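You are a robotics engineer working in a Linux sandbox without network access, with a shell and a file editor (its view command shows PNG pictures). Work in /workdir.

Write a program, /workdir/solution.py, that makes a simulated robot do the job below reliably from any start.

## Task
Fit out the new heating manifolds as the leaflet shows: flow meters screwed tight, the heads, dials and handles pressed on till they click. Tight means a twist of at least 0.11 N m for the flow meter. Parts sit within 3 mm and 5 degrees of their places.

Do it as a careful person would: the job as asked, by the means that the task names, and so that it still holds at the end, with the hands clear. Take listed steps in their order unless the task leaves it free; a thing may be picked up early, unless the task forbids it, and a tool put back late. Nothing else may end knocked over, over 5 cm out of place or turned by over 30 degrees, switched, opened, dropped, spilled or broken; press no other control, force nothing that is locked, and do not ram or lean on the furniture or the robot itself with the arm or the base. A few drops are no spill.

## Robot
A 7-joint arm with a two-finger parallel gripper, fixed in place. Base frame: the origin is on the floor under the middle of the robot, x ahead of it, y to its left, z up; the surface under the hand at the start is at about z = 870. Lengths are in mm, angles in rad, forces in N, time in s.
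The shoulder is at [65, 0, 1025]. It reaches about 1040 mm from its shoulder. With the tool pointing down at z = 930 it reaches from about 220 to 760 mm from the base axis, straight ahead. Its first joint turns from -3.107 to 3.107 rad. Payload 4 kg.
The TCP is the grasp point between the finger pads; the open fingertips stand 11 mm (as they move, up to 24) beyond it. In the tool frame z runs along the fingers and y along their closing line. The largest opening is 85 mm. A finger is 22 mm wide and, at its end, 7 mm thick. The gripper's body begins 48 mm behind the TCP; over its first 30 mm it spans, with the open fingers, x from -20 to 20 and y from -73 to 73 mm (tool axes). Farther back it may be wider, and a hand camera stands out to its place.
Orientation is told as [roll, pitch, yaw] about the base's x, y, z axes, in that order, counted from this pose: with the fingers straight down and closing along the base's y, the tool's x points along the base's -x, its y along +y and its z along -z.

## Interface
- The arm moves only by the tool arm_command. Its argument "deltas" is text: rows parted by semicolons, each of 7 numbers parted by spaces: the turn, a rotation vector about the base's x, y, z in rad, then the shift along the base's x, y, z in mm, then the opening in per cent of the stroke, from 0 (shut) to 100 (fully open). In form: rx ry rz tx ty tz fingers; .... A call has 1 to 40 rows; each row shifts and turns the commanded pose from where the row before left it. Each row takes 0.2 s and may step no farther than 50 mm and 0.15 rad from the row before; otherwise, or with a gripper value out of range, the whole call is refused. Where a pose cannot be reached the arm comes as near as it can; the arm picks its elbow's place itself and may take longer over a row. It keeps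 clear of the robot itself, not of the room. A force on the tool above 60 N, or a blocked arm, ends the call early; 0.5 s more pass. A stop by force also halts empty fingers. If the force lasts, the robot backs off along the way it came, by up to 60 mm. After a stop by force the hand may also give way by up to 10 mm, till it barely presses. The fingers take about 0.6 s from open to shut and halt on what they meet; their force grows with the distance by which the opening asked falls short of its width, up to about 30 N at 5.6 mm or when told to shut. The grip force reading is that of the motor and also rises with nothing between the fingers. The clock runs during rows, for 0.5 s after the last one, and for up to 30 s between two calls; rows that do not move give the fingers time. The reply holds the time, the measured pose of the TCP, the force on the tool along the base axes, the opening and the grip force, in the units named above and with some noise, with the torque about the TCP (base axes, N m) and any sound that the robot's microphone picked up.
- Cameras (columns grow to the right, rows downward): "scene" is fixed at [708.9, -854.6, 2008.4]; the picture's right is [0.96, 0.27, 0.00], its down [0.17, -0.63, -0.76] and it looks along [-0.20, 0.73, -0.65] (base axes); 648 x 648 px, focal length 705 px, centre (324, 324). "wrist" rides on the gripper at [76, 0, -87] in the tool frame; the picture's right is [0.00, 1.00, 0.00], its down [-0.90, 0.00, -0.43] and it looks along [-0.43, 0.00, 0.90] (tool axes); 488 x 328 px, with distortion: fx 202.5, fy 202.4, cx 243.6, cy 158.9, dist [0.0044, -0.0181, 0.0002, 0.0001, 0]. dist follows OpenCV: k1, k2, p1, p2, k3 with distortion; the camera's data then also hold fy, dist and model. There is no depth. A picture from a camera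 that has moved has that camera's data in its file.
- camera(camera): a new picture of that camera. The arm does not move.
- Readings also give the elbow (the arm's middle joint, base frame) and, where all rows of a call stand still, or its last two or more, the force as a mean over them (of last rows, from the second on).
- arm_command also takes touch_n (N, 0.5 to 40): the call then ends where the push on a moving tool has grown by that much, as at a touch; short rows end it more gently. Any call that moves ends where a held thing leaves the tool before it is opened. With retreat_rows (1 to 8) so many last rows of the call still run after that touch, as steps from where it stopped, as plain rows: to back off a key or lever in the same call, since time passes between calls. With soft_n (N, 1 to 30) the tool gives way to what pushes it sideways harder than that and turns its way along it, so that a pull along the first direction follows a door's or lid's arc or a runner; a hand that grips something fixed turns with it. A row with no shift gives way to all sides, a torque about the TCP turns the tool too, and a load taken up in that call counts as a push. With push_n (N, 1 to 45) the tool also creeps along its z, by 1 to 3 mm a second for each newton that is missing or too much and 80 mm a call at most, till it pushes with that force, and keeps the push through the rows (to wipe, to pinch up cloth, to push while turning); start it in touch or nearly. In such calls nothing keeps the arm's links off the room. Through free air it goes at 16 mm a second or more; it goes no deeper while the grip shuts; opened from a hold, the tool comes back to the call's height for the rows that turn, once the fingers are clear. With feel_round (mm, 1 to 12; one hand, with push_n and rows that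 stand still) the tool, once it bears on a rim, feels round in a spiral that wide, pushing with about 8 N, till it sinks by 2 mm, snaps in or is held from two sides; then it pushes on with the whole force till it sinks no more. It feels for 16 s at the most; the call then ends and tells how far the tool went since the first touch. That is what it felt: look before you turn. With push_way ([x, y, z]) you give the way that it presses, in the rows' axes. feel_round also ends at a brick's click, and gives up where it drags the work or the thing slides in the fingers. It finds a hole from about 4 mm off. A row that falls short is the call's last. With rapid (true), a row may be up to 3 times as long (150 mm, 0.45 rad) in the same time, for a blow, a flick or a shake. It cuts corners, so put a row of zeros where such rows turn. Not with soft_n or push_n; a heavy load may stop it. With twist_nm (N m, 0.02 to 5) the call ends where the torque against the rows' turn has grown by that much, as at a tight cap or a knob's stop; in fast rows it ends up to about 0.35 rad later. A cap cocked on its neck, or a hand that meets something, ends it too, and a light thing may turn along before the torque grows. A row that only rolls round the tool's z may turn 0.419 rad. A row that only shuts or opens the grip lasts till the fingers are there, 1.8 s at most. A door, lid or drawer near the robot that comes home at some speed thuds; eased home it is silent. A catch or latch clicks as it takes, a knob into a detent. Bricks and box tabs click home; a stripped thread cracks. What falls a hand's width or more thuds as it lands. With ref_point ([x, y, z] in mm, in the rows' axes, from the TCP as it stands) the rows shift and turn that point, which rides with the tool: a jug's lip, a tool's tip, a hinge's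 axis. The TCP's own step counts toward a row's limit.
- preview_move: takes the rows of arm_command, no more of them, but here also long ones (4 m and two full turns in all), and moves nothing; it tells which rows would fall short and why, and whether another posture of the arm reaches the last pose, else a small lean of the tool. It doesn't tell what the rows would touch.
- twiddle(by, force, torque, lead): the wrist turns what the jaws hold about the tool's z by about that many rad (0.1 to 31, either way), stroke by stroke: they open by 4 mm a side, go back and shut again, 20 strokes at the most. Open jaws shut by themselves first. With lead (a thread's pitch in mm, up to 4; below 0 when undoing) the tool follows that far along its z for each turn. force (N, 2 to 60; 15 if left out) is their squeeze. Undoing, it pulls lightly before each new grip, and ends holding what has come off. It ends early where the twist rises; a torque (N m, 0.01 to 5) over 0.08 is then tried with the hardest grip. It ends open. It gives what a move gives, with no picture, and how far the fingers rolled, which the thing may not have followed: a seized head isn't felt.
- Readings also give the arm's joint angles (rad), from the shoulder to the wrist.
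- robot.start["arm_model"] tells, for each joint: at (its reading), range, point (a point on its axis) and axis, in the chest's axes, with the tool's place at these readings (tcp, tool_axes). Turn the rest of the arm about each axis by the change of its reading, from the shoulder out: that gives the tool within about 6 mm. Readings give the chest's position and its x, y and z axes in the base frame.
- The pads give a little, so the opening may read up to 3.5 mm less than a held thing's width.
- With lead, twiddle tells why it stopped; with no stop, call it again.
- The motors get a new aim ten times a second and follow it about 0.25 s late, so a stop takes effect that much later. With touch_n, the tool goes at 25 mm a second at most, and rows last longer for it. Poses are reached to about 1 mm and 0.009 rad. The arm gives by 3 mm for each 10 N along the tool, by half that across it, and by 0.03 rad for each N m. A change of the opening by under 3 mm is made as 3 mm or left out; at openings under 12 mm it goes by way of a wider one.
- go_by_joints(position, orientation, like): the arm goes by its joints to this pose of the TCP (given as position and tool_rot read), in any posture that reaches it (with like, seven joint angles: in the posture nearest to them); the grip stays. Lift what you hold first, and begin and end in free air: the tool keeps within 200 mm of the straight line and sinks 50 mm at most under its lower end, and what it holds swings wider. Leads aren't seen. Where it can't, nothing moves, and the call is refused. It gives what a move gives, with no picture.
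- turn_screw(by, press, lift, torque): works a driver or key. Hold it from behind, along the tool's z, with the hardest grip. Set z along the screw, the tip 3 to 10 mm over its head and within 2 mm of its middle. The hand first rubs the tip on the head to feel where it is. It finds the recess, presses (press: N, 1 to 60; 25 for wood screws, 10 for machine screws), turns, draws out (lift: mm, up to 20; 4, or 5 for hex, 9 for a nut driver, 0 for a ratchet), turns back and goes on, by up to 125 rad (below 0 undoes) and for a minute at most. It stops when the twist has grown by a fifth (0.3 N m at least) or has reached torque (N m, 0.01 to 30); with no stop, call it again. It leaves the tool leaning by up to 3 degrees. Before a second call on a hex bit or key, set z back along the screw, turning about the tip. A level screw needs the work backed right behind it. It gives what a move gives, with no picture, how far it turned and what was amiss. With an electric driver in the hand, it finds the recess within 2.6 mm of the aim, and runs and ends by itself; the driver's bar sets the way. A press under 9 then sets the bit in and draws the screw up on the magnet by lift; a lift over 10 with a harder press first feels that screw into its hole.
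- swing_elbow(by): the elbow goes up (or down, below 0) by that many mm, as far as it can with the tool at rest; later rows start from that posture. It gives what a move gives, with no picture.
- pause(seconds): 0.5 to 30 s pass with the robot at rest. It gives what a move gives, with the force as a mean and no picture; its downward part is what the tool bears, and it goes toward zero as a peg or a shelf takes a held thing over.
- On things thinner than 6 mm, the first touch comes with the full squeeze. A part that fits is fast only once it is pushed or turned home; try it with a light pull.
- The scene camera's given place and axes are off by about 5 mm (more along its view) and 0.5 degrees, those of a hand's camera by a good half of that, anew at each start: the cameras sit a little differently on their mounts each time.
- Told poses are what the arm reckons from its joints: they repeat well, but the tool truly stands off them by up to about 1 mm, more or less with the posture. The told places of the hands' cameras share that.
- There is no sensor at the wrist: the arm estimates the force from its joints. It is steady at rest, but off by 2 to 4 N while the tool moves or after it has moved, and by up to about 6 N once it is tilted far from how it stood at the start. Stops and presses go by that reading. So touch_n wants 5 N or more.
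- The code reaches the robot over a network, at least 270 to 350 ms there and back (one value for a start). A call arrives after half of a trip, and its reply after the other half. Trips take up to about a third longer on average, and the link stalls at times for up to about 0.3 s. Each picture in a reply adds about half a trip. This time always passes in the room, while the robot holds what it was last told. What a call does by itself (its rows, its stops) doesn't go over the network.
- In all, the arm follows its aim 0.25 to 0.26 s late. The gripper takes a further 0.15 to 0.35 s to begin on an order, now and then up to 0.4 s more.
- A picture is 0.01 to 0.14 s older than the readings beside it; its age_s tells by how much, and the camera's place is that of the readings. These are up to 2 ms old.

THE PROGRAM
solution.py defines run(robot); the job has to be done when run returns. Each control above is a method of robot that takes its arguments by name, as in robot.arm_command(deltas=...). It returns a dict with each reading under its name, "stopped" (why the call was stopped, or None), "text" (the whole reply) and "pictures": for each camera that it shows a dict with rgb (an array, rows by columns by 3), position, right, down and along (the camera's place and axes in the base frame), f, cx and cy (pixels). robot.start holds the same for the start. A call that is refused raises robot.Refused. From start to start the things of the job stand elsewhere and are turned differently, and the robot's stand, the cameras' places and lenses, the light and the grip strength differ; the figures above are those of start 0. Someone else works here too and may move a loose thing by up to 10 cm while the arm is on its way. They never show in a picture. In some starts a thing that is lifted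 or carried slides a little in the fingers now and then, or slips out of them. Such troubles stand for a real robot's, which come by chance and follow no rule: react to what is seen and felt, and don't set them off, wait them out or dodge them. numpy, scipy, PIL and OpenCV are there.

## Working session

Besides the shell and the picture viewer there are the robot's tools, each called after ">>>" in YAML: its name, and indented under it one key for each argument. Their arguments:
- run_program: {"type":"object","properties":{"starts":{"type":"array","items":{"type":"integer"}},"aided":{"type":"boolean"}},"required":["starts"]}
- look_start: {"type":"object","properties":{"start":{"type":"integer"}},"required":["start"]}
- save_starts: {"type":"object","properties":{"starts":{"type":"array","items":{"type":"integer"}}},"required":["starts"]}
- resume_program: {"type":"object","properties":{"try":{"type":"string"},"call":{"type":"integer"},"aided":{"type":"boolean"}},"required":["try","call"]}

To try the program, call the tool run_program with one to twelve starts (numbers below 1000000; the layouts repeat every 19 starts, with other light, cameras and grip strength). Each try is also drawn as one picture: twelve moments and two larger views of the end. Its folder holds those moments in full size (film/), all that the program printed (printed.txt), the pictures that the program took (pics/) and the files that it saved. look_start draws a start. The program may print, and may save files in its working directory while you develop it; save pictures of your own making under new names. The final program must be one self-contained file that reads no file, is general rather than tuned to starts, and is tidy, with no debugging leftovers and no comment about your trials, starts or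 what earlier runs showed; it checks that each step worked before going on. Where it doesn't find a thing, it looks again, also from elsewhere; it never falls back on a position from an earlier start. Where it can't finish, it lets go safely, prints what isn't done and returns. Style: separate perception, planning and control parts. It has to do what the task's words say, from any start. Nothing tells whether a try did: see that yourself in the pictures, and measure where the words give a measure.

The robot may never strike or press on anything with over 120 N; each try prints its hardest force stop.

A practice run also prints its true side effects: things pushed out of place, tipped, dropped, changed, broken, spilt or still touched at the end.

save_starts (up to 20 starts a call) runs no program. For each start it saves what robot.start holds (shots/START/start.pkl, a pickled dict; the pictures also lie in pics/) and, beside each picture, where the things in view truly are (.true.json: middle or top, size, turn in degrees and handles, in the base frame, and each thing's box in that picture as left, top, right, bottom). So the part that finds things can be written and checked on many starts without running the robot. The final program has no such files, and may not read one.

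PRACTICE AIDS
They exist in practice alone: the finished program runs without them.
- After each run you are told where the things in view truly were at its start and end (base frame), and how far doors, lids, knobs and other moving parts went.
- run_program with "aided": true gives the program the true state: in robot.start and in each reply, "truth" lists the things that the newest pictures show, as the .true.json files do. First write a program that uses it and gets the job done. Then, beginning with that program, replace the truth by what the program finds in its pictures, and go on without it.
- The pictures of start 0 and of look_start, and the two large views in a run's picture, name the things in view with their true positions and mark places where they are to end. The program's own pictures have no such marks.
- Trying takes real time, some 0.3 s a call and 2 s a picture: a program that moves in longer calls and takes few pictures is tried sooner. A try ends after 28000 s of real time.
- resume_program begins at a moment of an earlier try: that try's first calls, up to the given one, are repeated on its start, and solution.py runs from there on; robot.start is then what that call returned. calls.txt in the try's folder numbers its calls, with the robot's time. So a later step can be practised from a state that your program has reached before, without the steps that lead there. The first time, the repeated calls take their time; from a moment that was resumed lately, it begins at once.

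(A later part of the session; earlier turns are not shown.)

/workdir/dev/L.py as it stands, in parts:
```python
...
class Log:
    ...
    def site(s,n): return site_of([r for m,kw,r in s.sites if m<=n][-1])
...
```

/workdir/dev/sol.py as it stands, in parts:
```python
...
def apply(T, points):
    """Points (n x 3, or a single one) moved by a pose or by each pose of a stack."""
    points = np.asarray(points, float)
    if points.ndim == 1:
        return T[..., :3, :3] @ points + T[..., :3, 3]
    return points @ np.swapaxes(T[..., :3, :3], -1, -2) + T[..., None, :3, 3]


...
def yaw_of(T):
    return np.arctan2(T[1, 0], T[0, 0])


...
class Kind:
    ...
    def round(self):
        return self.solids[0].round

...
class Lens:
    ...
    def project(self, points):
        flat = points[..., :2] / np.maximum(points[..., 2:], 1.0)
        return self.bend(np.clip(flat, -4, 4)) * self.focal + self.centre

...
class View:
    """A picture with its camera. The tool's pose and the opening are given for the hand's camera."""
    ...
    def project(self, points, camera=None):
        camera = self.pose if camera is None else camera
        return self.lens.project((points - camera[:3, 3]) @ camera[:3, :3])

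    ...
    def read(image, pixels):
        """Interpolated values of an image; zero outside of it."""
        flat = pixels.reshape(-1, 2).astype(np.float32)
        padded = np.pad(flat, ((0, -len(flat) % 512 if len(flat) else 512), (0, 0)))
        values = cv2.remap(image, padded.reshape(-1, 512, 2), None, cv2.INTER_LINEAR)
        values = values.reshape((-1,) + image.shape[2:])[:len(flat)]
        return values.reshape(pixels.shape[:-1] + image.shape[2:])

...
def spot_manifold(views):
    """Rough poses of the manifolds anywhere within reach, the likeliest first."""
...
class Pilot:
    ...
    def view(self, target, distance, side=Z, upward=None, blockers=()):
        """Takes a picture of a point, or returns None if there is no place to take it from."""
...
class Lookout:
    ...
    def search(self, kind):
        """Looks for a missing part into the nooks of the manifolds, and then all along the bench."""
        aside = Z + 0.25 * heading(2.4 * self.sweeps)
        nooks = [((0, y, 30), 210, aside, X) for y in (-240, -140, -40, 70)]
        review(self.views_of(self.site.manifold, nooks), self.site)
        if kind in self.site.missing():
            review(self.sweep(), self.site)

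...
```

```bash
cd /workdir/dev; cat src/j_arm.py; cat src/g_motion.py
```

```text
# =============================================================================
# Control: the arm
# =============================================================================

class Trouble(Exception):
    """A step did not work out; the job may go on in another way."""


class Refusal(Trouble):
    """The robot did not take an order."""


class Slip(Trouble):
    """The held part has left the fingers."""


class Miss(Trouble):
    """The held part did not go on its seat."""


FINGERS_DOWN = np.diag([-1.0, 1.0, -1.0])


class Arm:
    """The robot's controls, with its latest readings."""

    def __init__(self, robot):
        self.robot = robot
        self.reading = robot.start
        self.asked = STROKE
        self.correction = np.eye(4)
        self.holding = False
        self.sounds = ''

    @property
    def tool(self):
        axes = Rotation.from_euler('xyz', self.reading['tool_rot']).as_matrix() @ FINGERS_DOWN
        return pose(self.reading['position'], axes)

    @property
    def joints(self):
        return np.array(self.reading['joint angles'], float)

    @property
    def opening(self):
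        return float(np.clip(self.reading['grip_width'], 0, STROKE))

    @property
    def force(self):
        return np.array(self.reading['ft_force'], float)

    @property
    def clicked(self):
        """Whether a catch has been heard to take, and not to let go again."""
        return max(self.sounds.rfind('snap'), self.sounds.rfind('click')) > self.sounds.rfind('pop')

    @property
    def stopped(self):
        return self.reading['stopped'] or ''

    def send(self, control, **arguments):
        try:
            self.reading = getattr(self.robot, control)(**arguments)
        except self.robot.Refused as refusal:
            raise Refusal(f'{control} was refused: {refusal}') from refusal
        self.sounds += str(self.reading.get('heard') or '')
        if self.holding and ('left the tool' in self.stopped or self.opening < 3):
            self.holding = False
            raise Slip('the part slipped out of the fingers')

    def rows(self, steps, **options):
        """Runs rows of (turn, shift) with the opening last asked."""
        text = ';'.join(' '.join(f'{value:.5f}' for value in (*step, self.asked / STROKE * 100))
                        for step in steps)
        self.send('arm_command', deltas=text, **options)

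    def glide(self, *goals, step=30.0, **options):
        """Takes the tool in straight lines through these poses, by at most `step` for each row."""
        steps = []
        for a, b in zip((self.tool, *goals), goals):
            change = np.r_[turn_between(a, b), (b - a)[:3, 3]]
            count = int(np.ceil(max(norm(change[:3]) / 0.1, norm(change[3:]) / step, 1)))
            steps += [change / count] * count
        for first in range(0, len(steps), 40):
            self.rows(steps[first:first + 40], **options)
            if self.stopped:
                break

    def reach(self, *goals):
        """Glides through these poses. Tells whether the tool got to the last one."""
        self.glide(*goals)
        return (not self.stopped and norm((self.tool - goals[-1])[:3, 3]) < 6
                and norm(turn_between(self.tool, goals[-1])) < 0.05)

    def shift(self, offset, **options):
        self.glide(shifted(self.tool, offset), **options)

    def hold(self, count, **options):
        self.rows([np.zeros(6)] * count, **options)

    def set_opening(self, opening):
        self.asked = float(np.clip(opening, 0, STROKE))
        self.hold(2)

    def swing(self, tool, joints):
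        """Takes the arm by its joints to a posture, in which the tool has this pose."""
        angles = Rotation.from_matrix(tool[:3, :3] @ FINGERS_DOWN).as_euler('xyz')
        self.send('go_by_joints', position=tool[:3, 3].tolist(), orientation=angles.tolist(),
                  like=joints.tolist())

    def look(self):
        picture = self.robot.camera(camera='wrist')['pictures']['wrist']
        return View(picture, self.tool, self.opening, self.correction)

    def look_from_afar(self):
        return View(self.robot.camera(camera='scene')['pictures']['scene'])


class Pilot:
    """Takes the arm through free air."""

    def __init__(self, arm, router):
        self.arm, self.router, self.kinematics = arm, router, router.kinematics
        self.cargo = None

    @property
    def points(self):
        """What rides with the tool."""
        return hand_points(self.arm.asked, True)[0] if self.cargo is None else self.cargo

    def rise(self):
        goal = self.router.aloft(self.arm.tool, self.points)
        if norm((goal - self.arm.tool)[:3, 3]) > 1:
            self.arm.glide(goal)

    def travel(self, posture):
        """Takes the arm to a posture. Where the robot refuses a way, it tries another in shorter strides."""
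        for stride in (1.1, 0.6, 0.35):
            self.rise()
            route = self.router.route(self.arm.joints, posture, self.points)
            if not route:
                raise Trouble('no way through the air')
            with suppress(Refusal):
                for goal in route:
                    self.swing(goal, stride)
                return
        self.kinematics.bar(posture)
        raise Trouble('every way through the air was refused')

    def swing(self, goal, stride):
        start = self.arm.joints
        count = int(np.abs(goal - start).max() / stride) + 1
        for joints in np.linspace(start, goal, count + 1)[1:]:
            self.arm.swing(self.kinematics.forward(joints)[0], joints)
            if self.arm.stopped:
                raise Trouble(f'the arm was stopped: {self.arm.stopped}')

    def approach(self, posture, path, opening=None):
        """Goes to the head of a path, and along it to the pose close by its end."""
        if opening is not None:
            self.arm.set_opening(opening)
        self.travel(posture)
        if not self.arm.reach(path[0], path[1]):
            raise Trouble('the hand did not get there')

    def ferry(self, posture, path):
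        """Like `approach`, with a part in the fingers: low over the bench, if there is such a way."""
        arm = self.arm
        way = self.router.low_way((arm.tool, path[1]), (arm.joints, posture), self.points)
        if way is None or not (arm.reach(way[0]) and arm.reach(*way) and arm.reach(path[1])):
            self.approach(posture, path)

    def view(self, target, distance, side=Z, upward=None, blockers=()):
        """Takes a picture of a point, or returns None if there is no place to take it from."""
        self.rise()
        postures = self.router.outlooks(target, distance, self.arm.joints, self.points, side, upward, blockers)
        for posture in itertools.islice(postures, 0, 20, 4):
            try:
                self.travel(posture)
                return self.arm.look()
            except Trouble:
                continue
        return None


# =============================================================================
# Planning: postures, routes and points of view
# =============================================================================

class Kinematics:
    """The arm's geometry, as told at the start."""

    SWIVELS = np.array([0, 0.2, -0.2, 0.45, -0.45, 0.75, -0.75])

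    def __init__(self, start):
        model = start['arm_model']
        chest = pose(start['chest position'], np.array(start['chest axes']).T)
        self.at = np.array(model['at'])
        self.points = apply(chest, model['point'])
        self.axes = unit(np.array(model['axis']) @ chest[:3, :3].T)
        tool_axes = Rotation.from_matrix(np.array(model['tool_axes']).T).as_matrix()
        self.tool = chest @ pose(model['tcp'], tool_axes)
        self.low, self.high = np.array(model['range']).T + [[0.07], [-0.07]]
        self.low[3], self.low[5] = 0.2, 0.2
        self.high[0] = 1.95     # the mast is in the way beyond
        self.shoulder = np.array([*self.points[0, :2], self.points[1, 2]])
        chain = np.vstack([self.points[[1, 3, 5]], self.tool[:3, 3]])
        self.upper, self.fore, self.hand = norm(np.diff(chain, axis=0))
        self.body = [post(130, 600, self.shoulder[2] + 70, at=self.shoulder[:2]), MAST]
        self.barred = []        # places of the elbow that the robot has lately refused

    def forward(self, joints):
        """The tool's pose, and a point on each joint's axis with that axis."""
        T = np.eye(4)
        points, axes = [], []
        for i, (point, axis) in enumerate(zip(self.points, self.axes)):
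            spin = rotation_by(np.multiply.outer(joints[..., i] - self.at[i], axis))
            T = T @ pose(point - spin @ point, spin)
            points.append(apply(T, point))
            axes.append(T[..., :3, :3] @ axis)
        return T @ self.tool, np.stack(points, -2), np.stack(axes, -2)

    def guesses(self, tools):
        """Nearly right postures for each pose, one for each swivel of the elbow."""
        tools = tools[..., None, :, :]
        reach = tools[..., :3, 3] - self.hand * tools[..., :3, 2] - self.shoulder
        length, along = norm(reach)[..., None], unit(reach)
        above = unit(Z - along * along[..., 2:])
        cosine = np.clip((self.upper ** 2 + length ** 2 - self.fore ** 2)
                         / (2 * self.upper * length), -1, 1)
        swivel = self.SWIVELS[:, None]
        upper = cosine * along + np.sqrt(1 - cosine ** 2) * (
            np.cos(swivel) * above + np.sin(swivel) * np.cross(along, above))
        sign = np.where(np.sum(upper[..., :2] * along[..., :2], -1) < 0, -1, 1)
        q1 = np.arctan2(sign * upper[..., 1], sign * upper[..., 0])
        q2 = sign * np.arccos(np.clip(upper[..., 2], -1, 1))
        axes = (turn(Z, q1) @ turn(Y, q2))[..., :3, :3]
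        fore = np.einsum('...ji,...j->...i', axes, unit(reach - self.upper * upper))
        q3, q4 = -np.arctan2(fore[..., 1], fore[..., 0]), np.arccos(np.clip(fore[..., 2], -1, 1))
        axes = axes @ (turn(Z, -q3) @ turn(Y, q4))[..., :3, :3]
        rest = np.swapaxes(axes, -1, -2) @ tools[..., :3, :3] * (-1, -1, 1)
        return np.stack([q1, q2, q3, q4, -np.arctan2(rest[..., 1, 2], rest[..., 0, 2]),
                         np.arccos(np.clip(rest[..., 2, 2], -1, 1)),
                         -np.arctan2(rest[..., 2, 1], -rest[..., 2, 0])], -1)

    def upper_arm(self, joints):
        lean = joints[..., 1:2]
        return self.upper * (heading(joints[..., 0]) * np.sin(lean) + Z * np.cos(lean))

    def bar(self, joints):
        """Keeps the elbow away, for a while, from where it is in this posture."""
        self.barred = self.barred[-2:] + [self.upper_arm(joints)]

    def elbow_room(self, joints):
        """Clearance of the upper arm from the mast, and of the elbow from where it is barred."""
        arm = self.upper_arm(joints)
        return np.min([norm(arm - barred) - 25 for barred in self.barred]
                      + [norm(self.shoulder + arm - MAST_HEAD) - 170]
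                      + [MAST.distance(self.shoulder + share * arm) - 55 for share in (0.6, 0.8, 1)], 0)

    def strain(self, joints):
        """How awkward a posture is; infinite beyond the limits."""
        room = np.minimum(joints - self.low, self.high - joints)
        room = np.concatenate([room, self.elbow_room(joints)[..., None] / 100], -1)
        cost = np.sum(np.maximum(0.3 - room, 0), -1) * 3
        cost = cost + 0.6 * np.abs(joints[..., 2]) + 0.15 * np.abs(joints[..., 4])
        return np.where((room.min(-1) < 0) | (np.abs(joints[..., 2]) > 1.5), np.inf, cost)

    def ease(self, tools):
        """The least strain with which each pose is reached."""
        return self.strain(self.guesses(tools)).min(-1)

    def solve(self, tools, joints):
        """Exact postures near the given ones; not a number where there is none."""
        joints = joints.copy()
        weights = np.array([1, 1, 0.3, 1, 1, 1, 1])
        for _ in range(12):
            now, points, axes = self.forward(joints)
            error = np.concatenate([(tools - now)[..., :3, 3] / 300, turn_between(now, tools)], -1)
            if np.abs(error).max() < 2e-4:
                break
            swings = np.cross(axes, now[..., None, :3, 3] - points) / 300
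            jacobian = np.concatenate([swings, axes], -1) * weights[:, None]
            square = np.swapaxes(jacobian, -1, -2) @ jacobian + 2e-4 * np.eye(6)
            step = (jacobian @ np.linalg.solve(square, error[..., None]))[..., 0] * weights
            joints += np.clip(step, -0.3, 0.3)
        return np.where(np.abs(error).max(-1, keepdims=True) < 1e-3, joints, np.nan)

    def follow(self, tools, near=None):
        """Postures with one swivel for a short run of poses, or None."""
        options = self.guesses(tools)
        cost = self.strain(options).max(0) + 2 * np.abs(np.diff(options, axis=0)).sum(0).max(-1)
        if near is not None:
            cost = cost + 0.1 * np.abs(options[0] - near).max(-1)
        for choice in np.argsort(cost)[:3]:
            if np.isfinite(cost[choice]):
                joints = self.solve(tools, options[:, choice])
                if np.all(np.isfinite(self.strain(joints))) \
                        and np.abs(joints - joints[0]).max() < 1.5:
                    return joints
        return None

    def limbs(self, joints):
        """Centres of balls of about 55 mm radius that cover the arm."""
        tool, points, _ = self.forward(joints)
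        elbow, wrist = points[..., 3, :], points[..., 5, :]
        runs = [np.linspace(points[..., 1, :], elbow, 6)[2:], np.linspace(elbow, wrist, 7)[1:],
                [apply(tool, (0, 0, -260))]]
        return np.moveaxis(np.concatenate(runs), 0, -2)


def safest_lanes(lanes, risks):
    """One pose from each stage, the first and last from the middle lane, with the least risk on the way."""
    numbers = np.arange(lanes.shape[1]) - lanes.shape[1] // 2
    totals, origins = np.where(numbers == 0, 0, np.inf), []
    for before, after, risk in zip(lanes, lanes[1:], zip(risks, risks[1:])):
        lengths = np.hypot(norm(after[:, None, :3, 3] - before[:, :3, 3]),
                           200 * norm(turn_between(before[0], after[0])))
        costs = totals + lengths * (risk[0] + risk[1][:, None])
        costs[np.abs(numbers[:, None] - numbers) > 3] = np.inf
        totals = costs.min(1)
        origins.append(costs.argmin(1))
    chosen = [len(numbers) // 2]
    for origin in reversed(origins):
        chosen.insert(0, origin[chosen[0]])
    return lanes[np.arange(len(lanes)), chosen]


class Router:
    """Finds ways through the free air above the work."""

    MARGIN = 18.0

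    def __init__(self, kinematics, site):
        self.kinematics, self.site = kinematics, site
        self.random = np.random.default_rng(0)

    def room(self, joints, points):
        """Clearance of the arm, and of these points that ride with the tool."""
        tool = self.kinematics.forward(joints)[0]
        limbs = clearance(self.site.furniture() + [MAST], self.kinematics.limbs(joints), 120.0) - 55
        return np.min([self.headroom(tool, points), limbs.min(-1),
                       self.kinematics.elbow_room(joints) + self.MARGIN], 0)

    def headroom(self, tools, points):
        solids = self.site.skyline() + self.kinematics.body
        return clearance(solids, apply(tools, points), 30.0).min(-1)

    def drawn_back(self, tools, points, margin):
        """These poses, drawn out from between the knobs."""
        bench = self.site.bench
        deep = apply(inverse(bench) @ tools, points)[..., 0].max(-1) + margin - BENCH_DEPTH
        return shifted(tools, -np.maximum(deep, 0)[..., None] * bench[:3, 0])

    def aloft(self, tool, points):
        """The pose above this one, and out from between the knobs, from which the arm may swing."""
        tools = shifted(self.drawn_back(tool, points, 6), np.outer(np.arange(0, 200, 10), Z))
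        roofs = [solid for solid in self.site.skyline() if solid.half[2] < 200]
        clear = clearance(roofs, apply(tools, points), 30.0).min(-1) > self.MARGIN + 2
        return tools[clear.argmax()] if clear.any() else tools[-1]

    def lanes(self, tools, postures):
        """Poses in stages from one pose to another, each stage with lanes to either side.

        The tool turns as it would if the joints went evenly from one posture to the other.
        """
        way, sweep = (tools[1] - tools[0])[:3, 3], postures[1] - postures[0]
        count = int(max(norm(way[:2]) / 20, np.abs(sweep).max() / 0.08)) + 2
        shares = np.pad(np.linspace(0, 1, count), 7, 'edge')[:, None]
        line = pose(tools[0][:3, 3] + shares * way,
                    self.kinematics.forward(postures[0] + shares * sweep)[0][:, :3, :3])
        inward, along = self.site.bench[:3, :2].T
        aside = inward if abs(way @ inward) < abs(way @ along) + 60 else along
        return shifted(line[:, None], np.outer(np.arange(-40, 41) * 7, aside))

    def low_way(self, tools, postures, points):
        """Poses that take a held part from above one pose to above another, or None.

        The way keeps low and away from the bench's edge, so that a part that slips is not lost.
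        """
        relief = Relief(self.site)
        lanes = self.drawn_back(self.lanes(tools, postures), np.vstack([points, WRIST]), 14)
        lanes[..., 2, 3] += self.MARGIN - relief.headroom(lanes, points)
        edge, _, height = np.moveaxis(apply(inverse(self.site.bench), lanes[..., :3, 3]), -1, 0)
        risks = 0.05 + np.exp(-edge / np.maximum(1.5 * height - 35, 30)) + height / 500
        way = safest_lanes(lanes, risks + np.minimum(self.kinematics.ease(lanes), 100) / 25)
        way = way[np.r_[True, np.abs(np.diff(way, axis=0)).max((1, 2)) > 1e-6]]
        legs = np.linspace(way[:-1], way[1:], 5)
        needs = (legs[..., 2, 3] + self.MARGIN - relief.headroom(legs, points)).max(0)
        heights = np.maximum(np.r_[tools[0][2, 3], needs], np.r_[needs, tools[1][2, 3]])
        way[:, 2, 3] = ndimage.grey_closing(heights, 5, mode='nearest')
        return way if np.all(np.isfinite(self.kinematics.ease(way))) else None

    def route(self, start, goal, points):
        """Postures between which the joints may turn evenly; none if no way is found."""
        ends = self.room(np.array([start, goal]), points)

        def free(a, b):
            path = np.linspace(a, b, int(np.abs(b - a).max() / 0.05) + 2)
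            slack = np.minimum(ends[0] - 3 + 60 * np.abs(path - start).max(1),
                               ends[1] - 3 + 60 * np.abs(path - goal).max(1))
            return np.all(self.room(path, points) >= np.minimum(self.MARGIN, slack))

        def grow(tree, via, choices):
            for branch in tree[:1] + sorted(tree[1:], key=lambda branch: norm(branch[-1] - via))[:choices]:
                if free(branch[-1], via):
                    tree.append(branch + [via])
                    return tree[-1]
            return None

        if free(start, goal):
            return [goal]
        heads, tails = [[start]], [[goal]]
        for choices, spread in ((0, 1), (3, 1), (3, 2), (3, 2), (3, 3)):
            for via in self.vias(start, goal, spread, points):
                head, tail = grow(heads, via, choices), grow(tails, via, choices)
                if head and tail:
                    return head[1:] + tail[-2::-1]
        return []

    def vias(self, start, goal, spread, points, count=240):
        """Free postures drawn from round the straight way, the least roundabout first."""
        spreads = np.outer(np.linspace(0.1, spread, count), (0.3, 0.6, 0.3, 0.7, 0.8, 0.7, 1))
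        vias = start + np.outer(self.random.uniform(0, 1, count), goal - start)
        vias += spreads * self.random.normal(size=(count, 7))
        vias = np.clip(vias, self.kinematics.low, self.kinematics.high)
        vias = vias[self.room(vias, points) > self.MARGIN + 5]
        places = self.kinematics.forward(np.vstack([start, goal, vias]))[0][:, :3, 3]
        cost = norm(vias - start) + norm(vias - goal)
        cost += (norm(places[2:] - places[0]) + norm(places[2:] - places[1])) / 150
        cost += np.maximum(-apply(inverse(self.site.bench), places[2:])[:, 0], 0) / 30
        return vias[np.argsort(cost)[:60]]

    def outlooks(self, target, distance, joints, points, side=Z, upward=None, blockers=()):
        """Postures from which the hand's camera sees the target, the best first.

        `side` is where the camera had best stand as seen from the target, and
        `upward` the way in which the top of the picture had best point.
        """
        sides = np.vstack([Z] + [Z * np.cos(lean) + heading(circle(12)) * np.sin(lean)
                                 for lean in (0.22, 0.45, 0.7, 0.95)])
        around = target + np.vstack([heading(circle(6)) * 12, Z * 5])
        shut = np.array([hidden(blockers, target + distance * s, around).mean() for s in sides])
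        cameras, costs = [], []
        for further, aim in itertools.product((1, 1.25, 1.6), (0, 0.25, 0.5, -0.3)):
            base = pose(target + sides * distance * further, frame(-sides, X + 0.01 * Y))
            cameras.append(base[:, None] @ turn(Z, circle(16)) @ turn(X, -aim))
            cost = 2.5 * angle_between(sides, side) + 6 * shut + 3 * (further - 1)
            costs.append(np.repeat(cost + 0.5 * abs(aim - 0.15), 16))
        cameras, cost = np.reshape(cameras, (-1, 4, 4)), np.concatenate(costs)
        if upward is not None:
            cost += angle_between(-cameras[:, :3, 1], upward)
        tools = cameras @ inverse(CAMERA_MOUNT)
        options = self.kinematics.guesses(tools)
        efforts = 0.5 * self.kinematics.strain(options) + 0.25 * np.abs(options - joints).max(-1)
        cost += efforts.min(1)
        order = np.argsort(cost)[:np.isfinite(cost).sum()]
        for batch in np.array_split(order, len(order) // 40 + 1):
            batch = batch[self.headroom(tools[batch], points) > self.MARGIN]
            for index in batch:
                posture = self.kinematics.solve(tools[index], options[index, efforts[index].argmin()])
                if np.isfinite(self.kinematics.strain(posture) + posture.sum()) \
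                        and self.room(posture, points) > self.MARGIN:
                    yield posture
```

View /workdir/runs/040_start258/pics/001_scene.png

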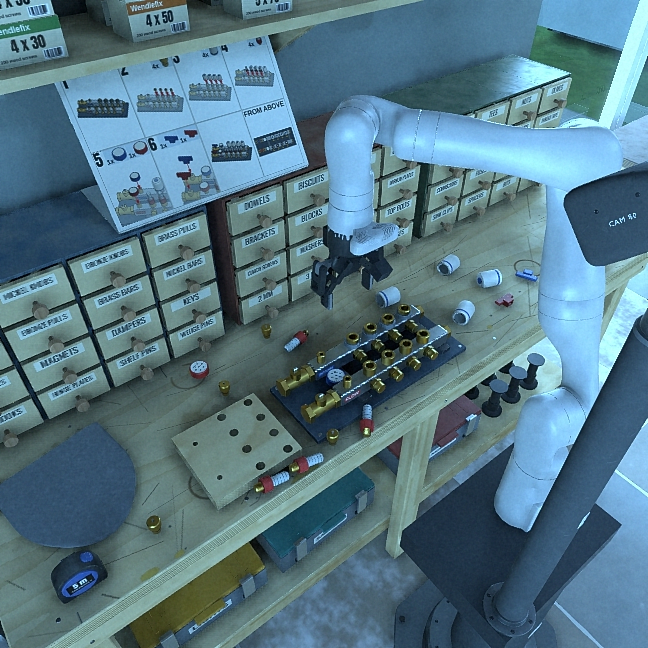

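```bash
cd /workdir/dev; cat src/c_view.py; cat m2.py; cat ../runs/040_start258/pics/001_scene.json
```

```text
# =============================================================================
# Perception: pictures
# =============================================================================

def ramp(value, low, high):
    return np.clip((value - low) / (high - low), 0, 1)


def peak(before, at, after):
    """Where, from the middle one, the parabola through three values has its top."""
    return np.clip(0.5 * (after - before) / np.maximum(2 * at - before - after, 1e-9), -0.5, 0.5)


@dataclass(frozen=True)
class Lens:
    """Takes points in a camera's own frame to pixels, and pixels to rays."""
    focal: tuple
    centre: tuple
    distortion: tuple
    size: tuple

    def bend(self, flat):
        k1, k2, p1, p2, k3 = self.distortion
        x, y = flat[..., 0], flat[..., 1]
        r = np.minimum(x * x + y * y, 2.5)
        gain = 1 + r * (k1 + r * (k2 + r * k3))
        return np.stack([x * gain + 2 * p1 * x * y + p2 * (r + 2 * x * x),
                         y * gain + p1 * (r + 2 * y * y) + 2 * p2 * x * y], -1)

    def project(self, points):
        flat = points[..., :2] / np.maximum(points[..., 2:], 1.0)
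        return self.bend(np.clip(flat, -4, 4)) * self.focal + self.centre

    def rays(self, pixels):
        seen = (np.asarray(pixels, float) - self.centre) / self.focal
        flat = seen.copy()
        for _ in range(5):
            flat += seen - self.bend(flat)
        return unit(np.concatenate([flat, np.ones_like(flat[..., :1])], -1))


@lru_cache(maxsize=2)
def all_rays(lens):
    return lens.rays(np.dstack(np.meshgrid(*map(np.arange, lens.size[::-1]))))


# How much a pixel looks like a material (0 to 1), from its redness, yellowness and
# brightness against the wood. The last one serves to find holes.
LOOKS = {
    'red': lambda red, yellow, light: ramp(red - 0.5 * yellow, 0.3, 0.65),
    'blue': lambda red, yellow, light: ramp(-red - yellow, 0.58, 0.88),
    'white': lambda red, yellow, light: (
        ramp(-yellow - 0.5 * red, 0.08, 0.2) * ramp(-red - yellow, 0.75, 0.55) * ramp(red, 0.2, 0.05)
        * (ramp(light, -1.6, -1.1) + ramp(light, -0.9, -0.5)) / 2),
    'brass': lambda red, yellow, light: (
        ramp(yellow + 0.25 * np.minimum(light, 0.3), 0.11, 0.32) * ramp(red - 0.5 * yellow, 0.18, 0.05)),
    'dim brass': lambda red, yellow, light: ramp(yellow, -0.05, 0.2) * ramp(red - 0.5 * yellow, 0.25, 0.1),
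    'dark': lambda red, yellow, light: ramp(light, -0.5, -1.0) * ramp(yellow, 0.0, -0.15),
    'shade': lambda red, yellow, light: (
        ramp(light, -0.5, -0.9) * ramp(yellow, 0.0, -0.12) * ramp(red, 0.25, 0.1)
        * (0.6 + 0.4 * ramp(light, -1.9, -1.5))),
    'gloom': lambda red, yellow, light: 0.7 * ramp(light, -1.1, -1.6),
    'wood': lambda red, yellow, light: ramp(np.abs(yellow), 0.2, 0.1) * ramp(np.abs(red), 0.18, 0.1),
    'rosy': lambda red, yellow, light: np.clip(red - 0.3 * yellow, -0.01, 0.15) * (red < 0.35),
    'hollow': lambda red, yellow, light: ramp(
        cv2.medianBlur(np.uint8(light * 50 + 180), 31) / np.float32(50) - 3.6 - light, 0.3, 0.9),
    'light': lambda red, yellow, light: np.maximum(light, -1.2)}


class View:
    """A picture with its camera. The tool's pose and the opening are given for the hand's camera."""

    def __init__(self, picture, tool=None, opening=None, correction=np.eye(4)):
        self.rgb = np.asarray(picture['rgb'])
        axes = np.array([picture['right'], picture['down'], picture['along']], float).T
        self.told = pose(picture['position'], Rotation.from_matrix(axes).as_matrix())
        self.lens = Lens((picture['f'], picture.get('fy', picture['f'])), (picture['cx'], picture['cy']),
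                         tuple(picture.get('dist', np.zeros(5))), self.rgb.shape[:2])
        self.tool, self.opening = tool, opening
        self.layers = {}
        self.correct(correction)

    def correct(self, correction):
        """Allows for the way in which the camera really sits on its mount."""
        self.pose = self.told @ correction
        self.eye = self.pose[:3, 3]

    def project(self, points, camera=None):
        camera = self.pose if camera is None else camera
        return self.lens.project((points - camera[:3, 3]) @ camera[:3, :3])

    def rays(self, pixels):
        return self.lens.rays(pixels) @ self.pose[:3, :3].T

    def scale(self, points):
        """Pixels per mm at these points."""
        return self.lens.focal[0] / np.maximum((points - self.eye) @ self.pose[:3, 2], 1.0)

    @staticmethod
    def read(image, pixels):
        """Interpolated values of an image; zero outside of it."""
        flat = pixels.reshape(-1, 2).astype(np.float32)
        padded = np.pad(flat, ((0, -len(flat) % 512 if len(flat) else 512), (0, 0)))
        values = cv2.remap(image, padded.reshape(-1, 512, 2), None, cv2.INTER_LINEAR)
        values = values.reshape((-1,) + image.shape[2:])[:len(flat)]
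        return values.reshape(pixels.shape[:-1] + image.shape[2:])

    def render(self, solids):
        """For each pixel, the distance to and the number of the solid seen (-1 for none)."""
        size = self.lens.size
        depth, number = np.full(size, np.inf, np.float32), np.full(size, -1)
        for i, solid in enumerate(moved(solids, inverse(self.pose))):
            points = solid.outline()
            ahead = points[:, 2] > 5
            if ahead.any():
                pixels = self.lens.project(points) if ahead.all() else np.array([(0, 0), size[::-1]])
                left, top = np.maximum(pixels.min(0) - 2, 0).astype(int)
                right, bottom = np.maximum(pixels.max(0) + 3, 0).astype(int)
                window = np.s_[top:bottom, left:right]
                entry = solid.entry(np.zeros(3), all_rays(self.lens)[window])
                number[window][entry < depth[window]] = i
                depth[window] = np.minimum(depth[window], entry)
        return depth, number

    @cached_property
    def hand(self):
        """The solids of the hand that can get into the picture."""
        if self.tool is None:
            return []
        pads, linkage = finger_solids(self.opening)
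        return moved(pads + linkage + HAND_BODY[:2], self.tool)

    @cached_property
    def open_sight(self):
        """One where the hand leaves the view free."""
        sight = np.ones(self.lens.size, np.uint8)
        for solid in self.hand:
            hull = cv2.convexHull(np.round(self.project(solid.outline())).astype(np.int32))
            cv2.fillConvexPoly(sight, hull, 0)
        return cv2.erode(sight, np.ones((5, 5)), borderValue=0)

    @cached_property
    def smooth(self):
        return cv2.GaussianBlur(self.rgb.astype(np.float32), (0, 0), 0.6)

    def tints(self):
        """Redness, yellowness and brightness as log ratios, counted from those of the wood."""
        red, green, blue = np.log(self.smooth + 4).transpose(2, 0, 1)
        tints = np.stack([red - green, green - blue, red])
        wood = (np.abs(tints[0] - 0.28) < 0.2) & (np.abs(tints[1] - 0.38) < 0.22) & (red > 4)
        usual = np.median(tints[:, wood], 1) if wood.mean() > 0.03 else np.array([0.2, 0.3, 4.9])
        return tints - usual.astype(np.float32)[:, None, None]

    def layer(self, name):
        if name not in self.layers:
            if name == 'gleam':
                layer = np.log(np.clip(self.smooth[..., 0] - self.smooth[..., 2], 15, 110))
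            else:
                layer = LOOKS[name](*self.tints())
            self.layers[name] = layer.astype(np.float32)
        return self.layers[name]

    @cached_property
    def paints(self):
        tints = self.tints()
        shares = {paint: LOOKS[paint](*tints) for paint in PAINTS}
        shares['white'] = np.maximum(shares['white'], ramp(self.smooth.min(-1), 200, 225))
        return np.dstack(list(shares.values())).astype(np.float32)


def mosaic(views, name, points):
    """The mean of a layer at points in space, and in how many pictures each point is."""
    total, count = 0, 0.0
    for view in views:
        pixels = view.project(points)
        sight = view.read(view.open_sight, pixels)
        total, count = total + sight * view.read(view.layer(name), pixels), count + sight
    return (total / (count + 0.3)).astype(np.float32), count
from L import *
from multiprocessing import Pool
S=pickle.load(open('sites.pkl','rb'))
def one(s):
    st=pickle.load(open(f'/workdir/shots/{s}/start.pkl','rb')); M=S[s%19][0]
    v=View(st['pictures']['scene']); G=spot_manifold([v]); err=lambda T:(round(float(norm((T-M)[:3,3]))),round(float(np.degrees(norm(turn_between(T,M))))))
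    w=st['pictures']['wrist']['rgb']
    return s,s%19,round(float(G[0][0]),1),round(float(G[1][0]),1),*err(G[0][1]),np.median(w.reshape(-1,3),0).tolist()
if __name__=='__main__':
    with Pool(2) as P:
        for x in P.imap(one,range(5000,5060)): print(*x,flush=True)
{"position": [-174.8, 668.6, 1785.0], "right": [-0.6083, -0.7937, 0.0], "down": [-0.5386, 0.4128, -0.7346], "along": [0.583, -0.4468, -0.6785], "f": 571.0, "cx": 324.0, "cy": 324.0, "age_s": 0.093}
```

View /workdir/runs/040_start258/pics/000_wrist.png

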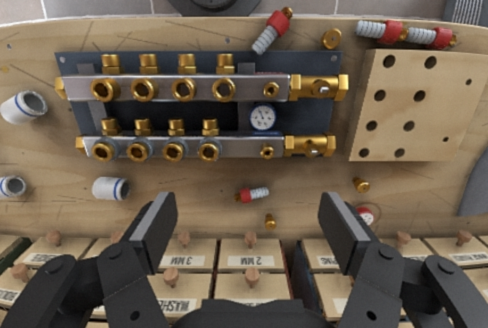

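```bash
cd /workdir/dev; export OMP_NUM_THREADS=1; cat L.py | head -50; cat > c1.py <<'E'
from L import *
import json, glob
from PIL import Image
S=pickle.load(open('sites.pkl','rb'))
def load(p):
    d=json.load(open(p[:-4]+'.json')); d['rgb']=np.array(Image.open(p).convert('RGB')); return d
if __name__=='__main__':
    v=View(load('/workdir/runs/040_start258/pics/001_scene.png')); M=S[258%19][0]
    print(M[:3,3])
    for s,T in spot_manifold([v]): print(round(float(s),1),T[:3,3].round(),round(yaw_of(T),2))
    # true wood colour: median over bench points
    rows=[]
    for p in sorted(glob.glob('/workdir/shots/*/pics/*.png'))+sorted(glob.glob('/workdir/runs/0*/pics/000_*.png')):
        if not os.path.exists(p[:-4]+'.json'): continue
        rows.append(p)
    print(len(rows), rows[:4], rows[-2:])
E
python c1.py
```

```text
from data import *
import os,time
K={k.name:k for k in STOCK}
def run_dir(tag):
    tag=str(tag)
    if '_' in tag:
        a,b=tag.split('_'); return f'/workdir/runs/{int(a):03d}_start{b}'
    return sorted(glob.glob(f'/workdir/runs/*_start{tag}'))[-1]
def stream(tag):
    f=open(run_dir(tag)+'/log.pkl','rb'); out=[]
    while True:
        try: out.append(pickle.load(f))
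        except Exception: return out
def site_of(d):
    s=Site(); s.manifold,s.bench,s.block,s.bare=d['M'],d['bench'],d['block'],d['bare']
    s.clutter=[Solid(p,h,True,'any') for p,h in d['clutter']]
    if 'knobs' in d: s.knobs=[Solid(p,h,False,'any') for p,h in d['knobs']]
    s.parts=[Part(K[n],T,m,f) for n,T,m,f in d['parts']]; s.seats=seats_on(s.manifold)
    for seat,i in zip(s.seats,d.get('seats',[])): seat.part=None if i is None else s.parts[i]
    return s
class Log:
    def __init__(s,tag):
        s.items=stream(tag); s.start=s.items[0][2]; s.pics={}; s.calls={}; s.sites=[]; s.inhand=[]; n=0; last=s.start; s.correction=np.eye(4)
        for name,kw,r in s.items[1:]:
            if name=='site': s.sites.append((n,kw,r)); s.correction=r['correction']; continue
            if name=='inhand': s.inhand.append((n,kw,r)); continue
            n+=1; s.calls[n]=(name,kw,r)
            if isinstance(r,str): continue
            if 'grip_width' in r: last=r
            if name=='camera' and kw['camera']=='wrist': s.pics[n]=(r['pictures']['wrist'],tool_of(last),min(85,max(0,last['grip_width'])))
    def view(s,n): return View(*s.pics[n],s.correction)
    def site(s,n): return site_of([r for m,kw,r in s.sites if m<=n][-1])
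    def show(s,a,b):
        M=inverse(s.sites[0][2]['M'])
        for n in range(a,b+1):
            name,kw,r=s.calls[n]
            k={x:y for x,y in kw.items() if x not in('deltas','like','position','orientation','push_way')}
            if isinstance(r,str) or name=='camera': print(n,name,r if isinstance(r,str) else ''); continue
            T=M@tool_of(r); extra={x:y for x,y in r.items() if y and x not in ('time','position','tool_rot','ft_force','torque','grip_width','finger_force','joint angles','elbow','chest position','chest axes','text','pictures','mean force','truth')}
            print(n,name[:6],k,T[:3,3].round(1),'z',T[:3,2].round(2),'F',r['ft_force'],'w',r['grip_width'],str(extra)[:150])
[434.03145188 172.97951322 871.11269567]
6.3 [ 538. -882.  870.] -0.07
6.1 [ 388. -750.  870.] 0.77
5.9 [ 538. -900.  870.] -2.3
5.0 [ 16. 288. 870.] -0.56
560 ['/workdir/shots/0/pics/000_scene.png', '/workdir/shots/0/pics/000_wrist.png', '/workdir/shots/1/pics/000_scene.png', '/workdir/shots/1/pics/000_wrist.png'] ['/workdir/runs/040_start261/pics/000_scene.png', '/workdir/runs/040_start261/pics/000_wrist.png']
```

```bash
cd /workdir/dev; export OMP_NUM_THREADS=1; cat > c2.py <<'E'
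from c1 import *
import re
def allstarts():
    out={}
    for p in sorted(glob.glob('/workdir/runs/0*/pics/000_scene.png')):
        s=int(re.search(r'start(\d+)',p).group(1))
        if os.path.exists(os.path.dirname(p)+'/../calls.txt') and json.load(open(p[:-4]+'.json')).get('age_s',0)<1: out.setdefault(s,p)
    for p in sorted(glob.glob('/workdir/shots/*/pics/000_scene.png')):
        out[int(p.split('/')[3])]=p
    return out
def woodcol(v,M):
    x,y=np.meshgrid(np.arange(-115,240,8),np.arange(-650,440,8)); P=np.stack([x,y,0*x],-1).reshape(-1,3)
    P=P[~((P[:,0]<130)&(P[:,1]>-340)&(P[:,1]<350))]
    px=v.project(apply(M,P)); ok=(px>2).all(1)&(px[:,0]<v.rgb.shape[1]-3)&(px[:,1]<v.rgb.shape[0]-3)
    if v.rgb.shape[0]<400: ok&=px[:,1]<185
    if ok.sum()<100: return None
    c=np.log(v.read(v.smooth,px[ok])+4)
    return np.median(np.stack([c[:,0]-c[:,1],c[:,1]-c[:,2],c[:,0]]),1)
if __name__=='__main__':
    A=allstarts(); print(len(A)); R={}
    for s,p in A.items():
        M=S[s%19][0]
        R[s]=[woodcol(View(load(q)),M) for q in (p,p.replace('scene','wrist'))]
    pickle.dump(R,open('casts.pkl','wb'))
    for k,n in enumerate(('scene','wrist')):
        a=np.array([[s,*r[k]] for s,r in R.items() if r[k] is not None])
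        print(n,len(a)); print(np.percentile(a[:,1:],[0,1,5,25,50,75,95,99,100],axis=0).round(2).T)
        d=np.hypot(a[:,1]-np.median(a[:,1]),a[:,2]-np.median(a[:,2])); print(a[np.argsort(-d)[:8]].round(2).tolist())
    import matplotlib; 
E
python c2.py 2>&1 | cut -c1-400
```

```text
191
scene 191
[[-0.23  0.08  0.12  0.17  0.2   0.22  0.26  0.28  0.31]
 [ 0.01  0.15  0.19  0.24  0.27  0.3   0.34  0.36  0.36]
 [ 4.55  4.6   4.64  4.76  4.84  4.9   5.    5.06  5.1 ]]
[[258.0, -0.23, 0.01, 4.6], [81.0, 0.06, 0.2, 4.61], [241.0, 0.31, 0.35, 5.03], [204.0, 0.09, 0.18, 4.78], [116.0, 0.09, 0.19, 4.78], [5014.0, 0.14, 0.15, 4.74], [14.0, 0.11, 0.17, 4.85], [5045.0, 0.28, 0.36, 5.01]]
wrist 186
[[0.04 0.08 0.13 0.17 0.19 0.21 0.25 0.31 0.32]
 [0.1  0.16 0.19 0.24 0.26 0.3  0.33 0.36 0.37]
 [4.35 4.44 4.7  4.85 4.96 5.05 5.16 5.24 5.45]]
[[5014.0, 0.04, 0.1, 4.7], [5030.0, 0.08, 0.14, 4.81], [5034.0, 0.32, 0.35, 4.9], [238.0, 0.04, 0.22, 4.89], [5010.0, 0.3, 0.36, 4.94], [5051.0, 0.32, 0.32, 5.22], [235.0, 0.26, 0.37, 4.7], [0.0, 0.1, 0.17, 4.35]]
Traceback (most recent call last):
  File "/workdir/dev/c2.py", line 29, in <module>
    import matplotlib;
    ^^^^^^^^^^^^^^^^^
ModuleNotFoundError: No module named 'matplotlib'
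```

>>> save_starts:
  starts: [6000,6001,6002,6003,6004,6005,6006,6007,6008,6009,6010,6011,6012,6013,6014,6015,6016,6017,6018,258]

```text
shots/6000: start.pkl, pics/000_scene.true.json, pics/000_wrist.true.json
shots/6001: start.pkl, pics/000_scene.true.json, pics/000_wrist.true.json
shots/6002: start.pkl, pics/000_scene.true.json, pics/000_wrist.true.json
shots/6003: start.pkl, pics/000_scene.true.json, pics/000_wrist.true.json
shots/6004: start.pkl, pics/000_scene.true.json, pics/000_wrist.true.json
shots/6005: start.pkl, pics/000_scene.true.json, pics/000_wrist.true.json
shots/6006: start.pkl, pics/000_scene.true.json, pics/000_wrist.true.json
shots/6007: start.pkl, pics/000_scene.true.json, pics/000_wrist.true.json
shots/6008: start.pkl, pics/000_scene.true.json, pics/000_wrist.true.json
shots/6009: start.pkl, pics/000_scene.true.json, pics/000_wrist.true.json
shots/6010: start.pkl, pics/000_scene.true.json, pics/000_wrist.true.json
shots/6011: start.pkl, pics/000_scene.true.json, pics/000_wrist.true.json
shots/6012: start.pkl, pics/000_scene.true.json, pics/000_wrist.true.json
shots/6013: start.pkl, pics/000_scene.true.json, pics/000_wrist.true.json
shots/6014: start.pkl, pics/000_scene.true.json, pics/000_wrist.true.json
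shots/6015: start.pkl, pics/000_scene.true.json, pics/000_wrist.true.json
shots/6016: start.pkl, pics/000_scene.true.json, pics/000_wrist.true.json
shots/6017: start.pkl, pics/000_scene.true.json, pics/000_wrist.true.json
shots/6018: start.pkl, pics/000_scene.true.json, pics/000_wrist.true.json
shots/258: start.pkl, pics/000_scene.true.json, pics/000_wrist.true.json
```

```bash
cd /workdir/dev; export OMP_NUM_THREADS=1; df -h /workdir | tail -1; du -sh ../shots ../runs; cat > c3.py <<'E'
from c2 import *
M=S[258%19][0]
for n in ('000','001','015'): print(n,woodcol(View(load(f'/workdir/runs/040_start258/pics/{n}_scene.png')),M).round(2))
L=Log('39_252'); site=L.site(200); a=[]
for n in list(L.pics)[::6]:
    c=woodcol(L.view(n),site.manifold)
    if c is not None: a.append(c)
print(np.array(a).round(2).T)
E
python c3.py
```

```text
/dev/vda        252G   24G   58G  29% /
309M	../shots
20G	../runs
000 [-0.23  0.01  4.6 ]
001 [-0.23  0.01  4.59]
015 [-0.23  0.01  4.6 ]
[[0.25 0.22 0.25 0.26 0.22 0.26 0.28 0.26 0.27 0.21 0.25 0.25 0.25 0.25
  0.25 0.26 0.27 0.28 0.21 0.27 0.28 0.22]
 [0.32 0.3  0.32 0.3  0.29 0.33 0.36 0.31 0.34 0.27 0.29 0.3  0.32 0.3
  0.3  0.34 0.32 0.35 0.29 0.34 0.34 0.32]
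 [5.02 5.16 5.1  4.89 5.13 4.74 5.03 4.82 4.88 4.97 4.76 4.95 5.1  4.96
  4.9  4.85 4.91 5.04 5.2  4.92 4.98 5.28]]
```

>>> save_starts:
  starts: [6020,6021,6022,6023,6024,6025,6026,6027,6028,6029,6030,6031,6032,6033,6034,6035,6036,6037,6038,6039]

```text
shots/6020: start.pkl, pics/000_scene.true.json, pics/000_wrist.true.json
shots/6021: start.pkl, pics/000_scene.true.json, pics/000_wrist.true.json
shots/6022: start.pkl, pics/000_scene.true.json, pics/000_wrist.true.json
shots/6023: start.pkl, pics/000_scene.true.json, pics/000_wrist.true.json
shots/6024: start.pkl, pics/000_scene.true.json, pics/000_wrist.true.json
shots/6025: start.pkl, pics/000_scene.true.json, pics/000_wrist.true.json
shots/6026: start.pkl, pics/000_scene.true.json, pics/000_wrist.true.json
shots/6027: start.pkl, pics/000_scene.true.json, pics/000_wrist.true.json
shots/6028: start.pkl, pics/000_scene.true.json, pics/000_wrist.true.json
shots/6029: start.pkl, pics/000_scene.true.json, pics/000_wrist.true.json
shots/6030: start.pkl, pics/000_scene.true.json, pics/000_wrist.true.json
shots/6031: start.pkl, pics/000_scene.true.json, pics/000_wrist.true.json
shots/6032: start.pkl, pics/000_scene.true.json, pics/000_wrist.true.json
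shots/6033: start.pkl, pics/000_scene.true.json, pics/000_wrist.true.json
shots/6034: start.pkl, pics/000_scene.true.json, pics/000_wrist.true.json
shots/6035: start.pkl, pics/000_scene.true.json, pics/000_wrist.true.json
shots/6036: start.pkl, pics/000_scene.true.json, pics/000_wrist.true.json
shots/6037: start.pkl, pics/000_scene.true.json, pics/000_wrist.true.json
shots/6038: start.pkl, pics/000_scene.true.json, pics/000_wrist.true.json
shots/6039: start.pkl, pics/000_scene.true.json, pics/000_wrist.true.json
```

>>> save_starts:
  starts: [6040,6041,6042,6043,6044,6045,6046,6047,6048,6049,6050,6051,6052,6053,6054,6055,6056,6057,6058,6059]

```text
shots/6040: start.pkl, pics/000_scene.true.json, pics/000_wrist.true.json
shots/6041: start.pkl, pics/000_scene.true.json, pics/000_wrist.true.json
shots/6042: start.pkl, pics/000_scene.true.json, pics/000_wrist.true.json
shots/6043: start.pkl, pics/000_scene.true.json, pics/000_wrist.true.json
shots/6044: start.pkl, pics/000_scene.true.json, pics/000_wrist.true.json
shots/6045: start.pkl, pics/000_scene.true.json, pics/000_wrist.true.json
shots/6046: start.pkl, pics/000_scene.true.json, pics/000_wrist.true.json
shots/6047: start.pkl, pics/000_scene.true.json, pics/000_wrist.true.json
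shots/6048: start.pkl, pics/000_scene.true.json, pics/000_wrist.true.json
shots/6049: start.pkl, pics/000_scene.true.json, pics/000_wrist.true.json
shots/6050: start.pkl, pics/000_scene.true.json, pics/000_wrist.true.json
shots/6051: start.pkl, pics/000_scene.true.json, pics/000_wrist.true.json
shots/6052: start.pkl, pics/000_scene.true.json, pics/000_wrist.true.json
shots/6053: start.pkl, pics/000_scene.true.json, pics/000_wrist.true.json
shots/6054: start.pkl, pics/000_scene.true.json, pics/000_wrist.true.json
shots/6055: start.pkl, pics/000_scene.true.json, pics/000_wrist.true.json
shots/6056: start.pkl, pics/000_scene.true.json, pics/000_wrist.true.json
shots/6057: start.pkl, pics/000_scene.true.json, pics/000_wrist.true.json
shots/6058: start.pkl, pics/000_scene.true.json, pics/000_wrist.true.json
shots/6059: start.pkl, pics/000_scene.true.json, pics/000_wrist.true.json
```

>>> save_starts:
  starts: [6060,6061,6062,6063,6064,6065,6066,6067,6068,6069,6070,6071,6072,6073,6074,6075,6076,6077,6078,6079]

```text
shots/6060: start.pkl, pics/000_scene.true.json, pics/000_wrist.true.json
shots/6061: start.pkl, pics/000_scene.true.json, pics/000_wrist.true.json
shots/6062: start.pkl, pics/000_scene.true.json, pics/000_wrist.true.json
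shots/6063: start.pkl, pics/000_scene.true.json, pics/000_wrist.true.json
shots/6064: start.pkl, pics/000_scene.true.json, pics/000_wrist.true.json
shots/6065: start.pkl, pics/000_scene.true.json, pics/000_wrist.true.json
shots/6066: start.pkl, pics/000_scene.true.json, pics/000_wrist.true.json
shots/6067: start.pkl, pics/000_scene.true.json, pics/000_wrist.true.json
shots/6068: start.pkl, pics/000_scene.true.json, pics/000_wrist.true.json
shots/6069: start.pkl, pics/000_scene.true.json, pics/000_wrist.true.json
shots/6070: start.pkl, pics/000_scene.true.json, pics/000_wrist.true.json
shots/6071: start.pkl, pics/000_scene.true.json, pics/000_wrist.true.json
shots/6072: start.pkl, pics/000_scene.true.json, pics/000_wrist.true.json
shots/6073: start.pkl, pics/000_scene.true.json, pics/000_wrist.true.json
shots/6074: start.pkl, pics/000_scene.true.json, pics/000_wrist.true.json
shots/6075: start.pkl, pics/000_scene.true.json, pics/000_wrist.true.json
shots/6076: start.pkl, pics/000_scene.true.json, pics/000_wrist.true.json
shots/6077: start.pkl, pics/000_scene.true.json, pics/000_wrist.true.json
shots/6078: start.pkl, pics/000_scene.true.json, pics/000_wrist.true.json
shots/6079: start.pkl, pics/000_scene.true.json, pics/000_wrist.true.json
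```

>>> save_starts:
  starts: [6080,6081,6082,6083,6084,6085,6086,6087,6088,6089,6090,6091,6092,6093,6094,6095,6096,6097,6098,6099]

```text
shots/6080: start.pkl, pics/000_scene.true.json, pics/000_wrist.true.json
shots/6081: start.pkl, pics/000_scene.true.json, pics/000_wrist.true.json
shots/6082: start.pkl, pics/000_scene.true.json, pics/000_wrist.true.json
shots/6083: start.pkl, pics/000_scene.true.json, pics/000_wrist.true.json
shots/6084: start.pkl, pics/000_scene.true.json, pics/000_wrist.true.json
shots/6085: start.pkl, pics/000_scene.true.json, pics/000_wrist.true.json
shots/6086: start.pkl, pics/000_scene.true.json, pics/000_wrist.true.json
shots/6087: start.pkl, pics/000_scene.true.json, pics/000_wrist.true.json
shots/6088: start.pkl, pics/000_scene.true.json, pics/000_wrist.true.json
shots/6089: start.pkl, pics/000_scene.true.json, pics/000_wrist.true.json
shots/6090: start.pkl, pics/000_scene.true.json, pics/000_wrist.true.json
shots/6091: start.pkl, pics/000_scene.true.json, pics/000_wrist.true.json
shots/6092: start.pkl, pics/000_scene.true.json, pics/000_wrist.true.json
shots/6093: start.pkl, pics/000_scene.true.json, pics/000_wrist.true.json
shots/6094: start.pkl, pics/000_scene.true.json, pics/000_wrist.true.json
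shots/6095: start.pkl, pics/000_scene.true.json, pics/000_wrist.true.json
shots/6096: start.pkl, pics/000_scene.true.json, pics/000_wrist.true.json
shots/6097: start.pkl, pics/000_scene.true.json, pics/000_wrist.true.json
shots/6098: start.pkl, pics/000_scene.true.json, pics/000_wrist.true.json
shots/6099: start.pkl, pics/000_scene.true.json, pics/000_wrist.true.json
```

>>> save_starts:
  starts: [6100,6101,6102,6103,6104,6105,6106,6107,6108,6109,6110,6111,6112,6113,6114,6115,6116,6117,6118,6119]

```text
shots/6100: start.pkl, pics/000_scene.true.json, pics/000_wrist.true.json
shots/6101: start.pkl, pics/000_scene.true.json, pics/000_wrist.true.json
shots/6102: start.pkl, pics/000_scene.true.json, pics/000_wrist.true.json
shots/6103: start.pkl, pics/000_scene.true.json, pics/000_wrist.true.json
shots/6104: start.pkl, pics/000_scene.true.json, pics/000_wrist.true.json
shots/6105: start.pkl, pics/000_scene.true.json, pics/000_wrist.true.json
shots/6106: start.pkl, pics/000_scene.true.json, pics/000_wrist.true.json
shots/6107: start.pkl, pics/000_scene.true.json, pics/000_wrist.true.json
shots/6108: start.pkl, pics/000_scene.true.json, pics/000_wrist.true.json
shots/6109: start.pkl, pics/000_scene.true.json, pics/000_wrist.true.json
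shots/6110: start.pkl, pics/000_scene.true.json, pics/000_wrist.true.json
shots/6111: start.pkl, pics/000_scene.true.json, pics/000_wrist.true.json
shots/6112: start.pkl, pics/000_scene.true.json, pics/000_wrist.true.json
shots/6113: start.pkl, pics/000_scene.true.json, pics/000_wrist.true.json
shots/6114: start.pkl, pics/000_scene.true.json, pics/000_wrist.true.json
shots/6115: start.pkl, pics/000_scene.true.json, pics/000_wrist.true.json
shots/6116: start.pkl, pics/000_scene.true.json, pics/000_wrist.true.json
shots/6117: start.pkl, pics/000_scene.true.json, pics/000_wrist.true.json
shots/6118: start.pkl, pics/000_scene.true.json, pics/000_wrist.true.json
shots/6119: start.pkl, pics/000_scene.true.json, pics/000_wrist.true.json
```

>>> save_starts:
  starts: [6120,6121,6122,6123,6124,6125,6126,6127,6128,6129,6130,6131,6132,6133,6134,6135,6136,6137,6138,6139]

```text
shots/6120: start.pkl, pics/000_scene.true.json, pics/000_wrist.true.json
shots/6121: start.pkl, pics/000_scene.true.json, pics/000_wrist.true.json
shots/6122: start.pkl, pics/000_scene.true.json, pics/000_wrist.true.json
shots/6123: start.pkl, pics/000_scene.true.json, pics/000_wrist.true.json
shots/6124: start.pkl, pics/000_scene.true.json, pics/000_wrist.true.json
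shots/6125: start.pkl, pics/000_scene.true.json, pics/000_wrist.true.json
shots/6126: start.pkl, pics/000_scene.true.json, pics/000_wrist.true.json
shots/6127: start.pkl, pics/000_scene.true.json, pics/000_wrist.true.json
shots/6128: start.pkl, pics/000_scene.true.json, pics/000_wrist.true.json
shots/6129: start.pkl, pics/000_scene.true.json, pics/000_wrist.true.json
shots/6130: start.pkl, pics/000_scene.true.json, pics/000_wrist.true.json
shots/6131: start.pkl, pics/000_scene.true.json, pics/000_wrist.true.json
shots/6132: start.pkl, pics/000_scene.true.json, pics/000_wrist.true.json
shots/6133: start.pkl, pics/000_scene.true.json, pics/000_wrist.true.json
shots/6134: start.pkl, pics/000_scene.true.json, pics/000_wrist.true.json
shots/6135: start.pkl, pics/000_scene.true.json, pics/000_wrist.true.json
shots/6136: start.pkl, pics/000_scene.true.json, pics/000_wrist.true.json
shots/6137: start.pkl, pics/000_scene.true.json, pics/000_wrist.true.json
shots/6138: start.pkl, pics/000_scene.true.json, pics/000_wrist.true.json
shots/6139: start.pkl, pics/000_scene.true.json, pics/000_wrist.true.json
```

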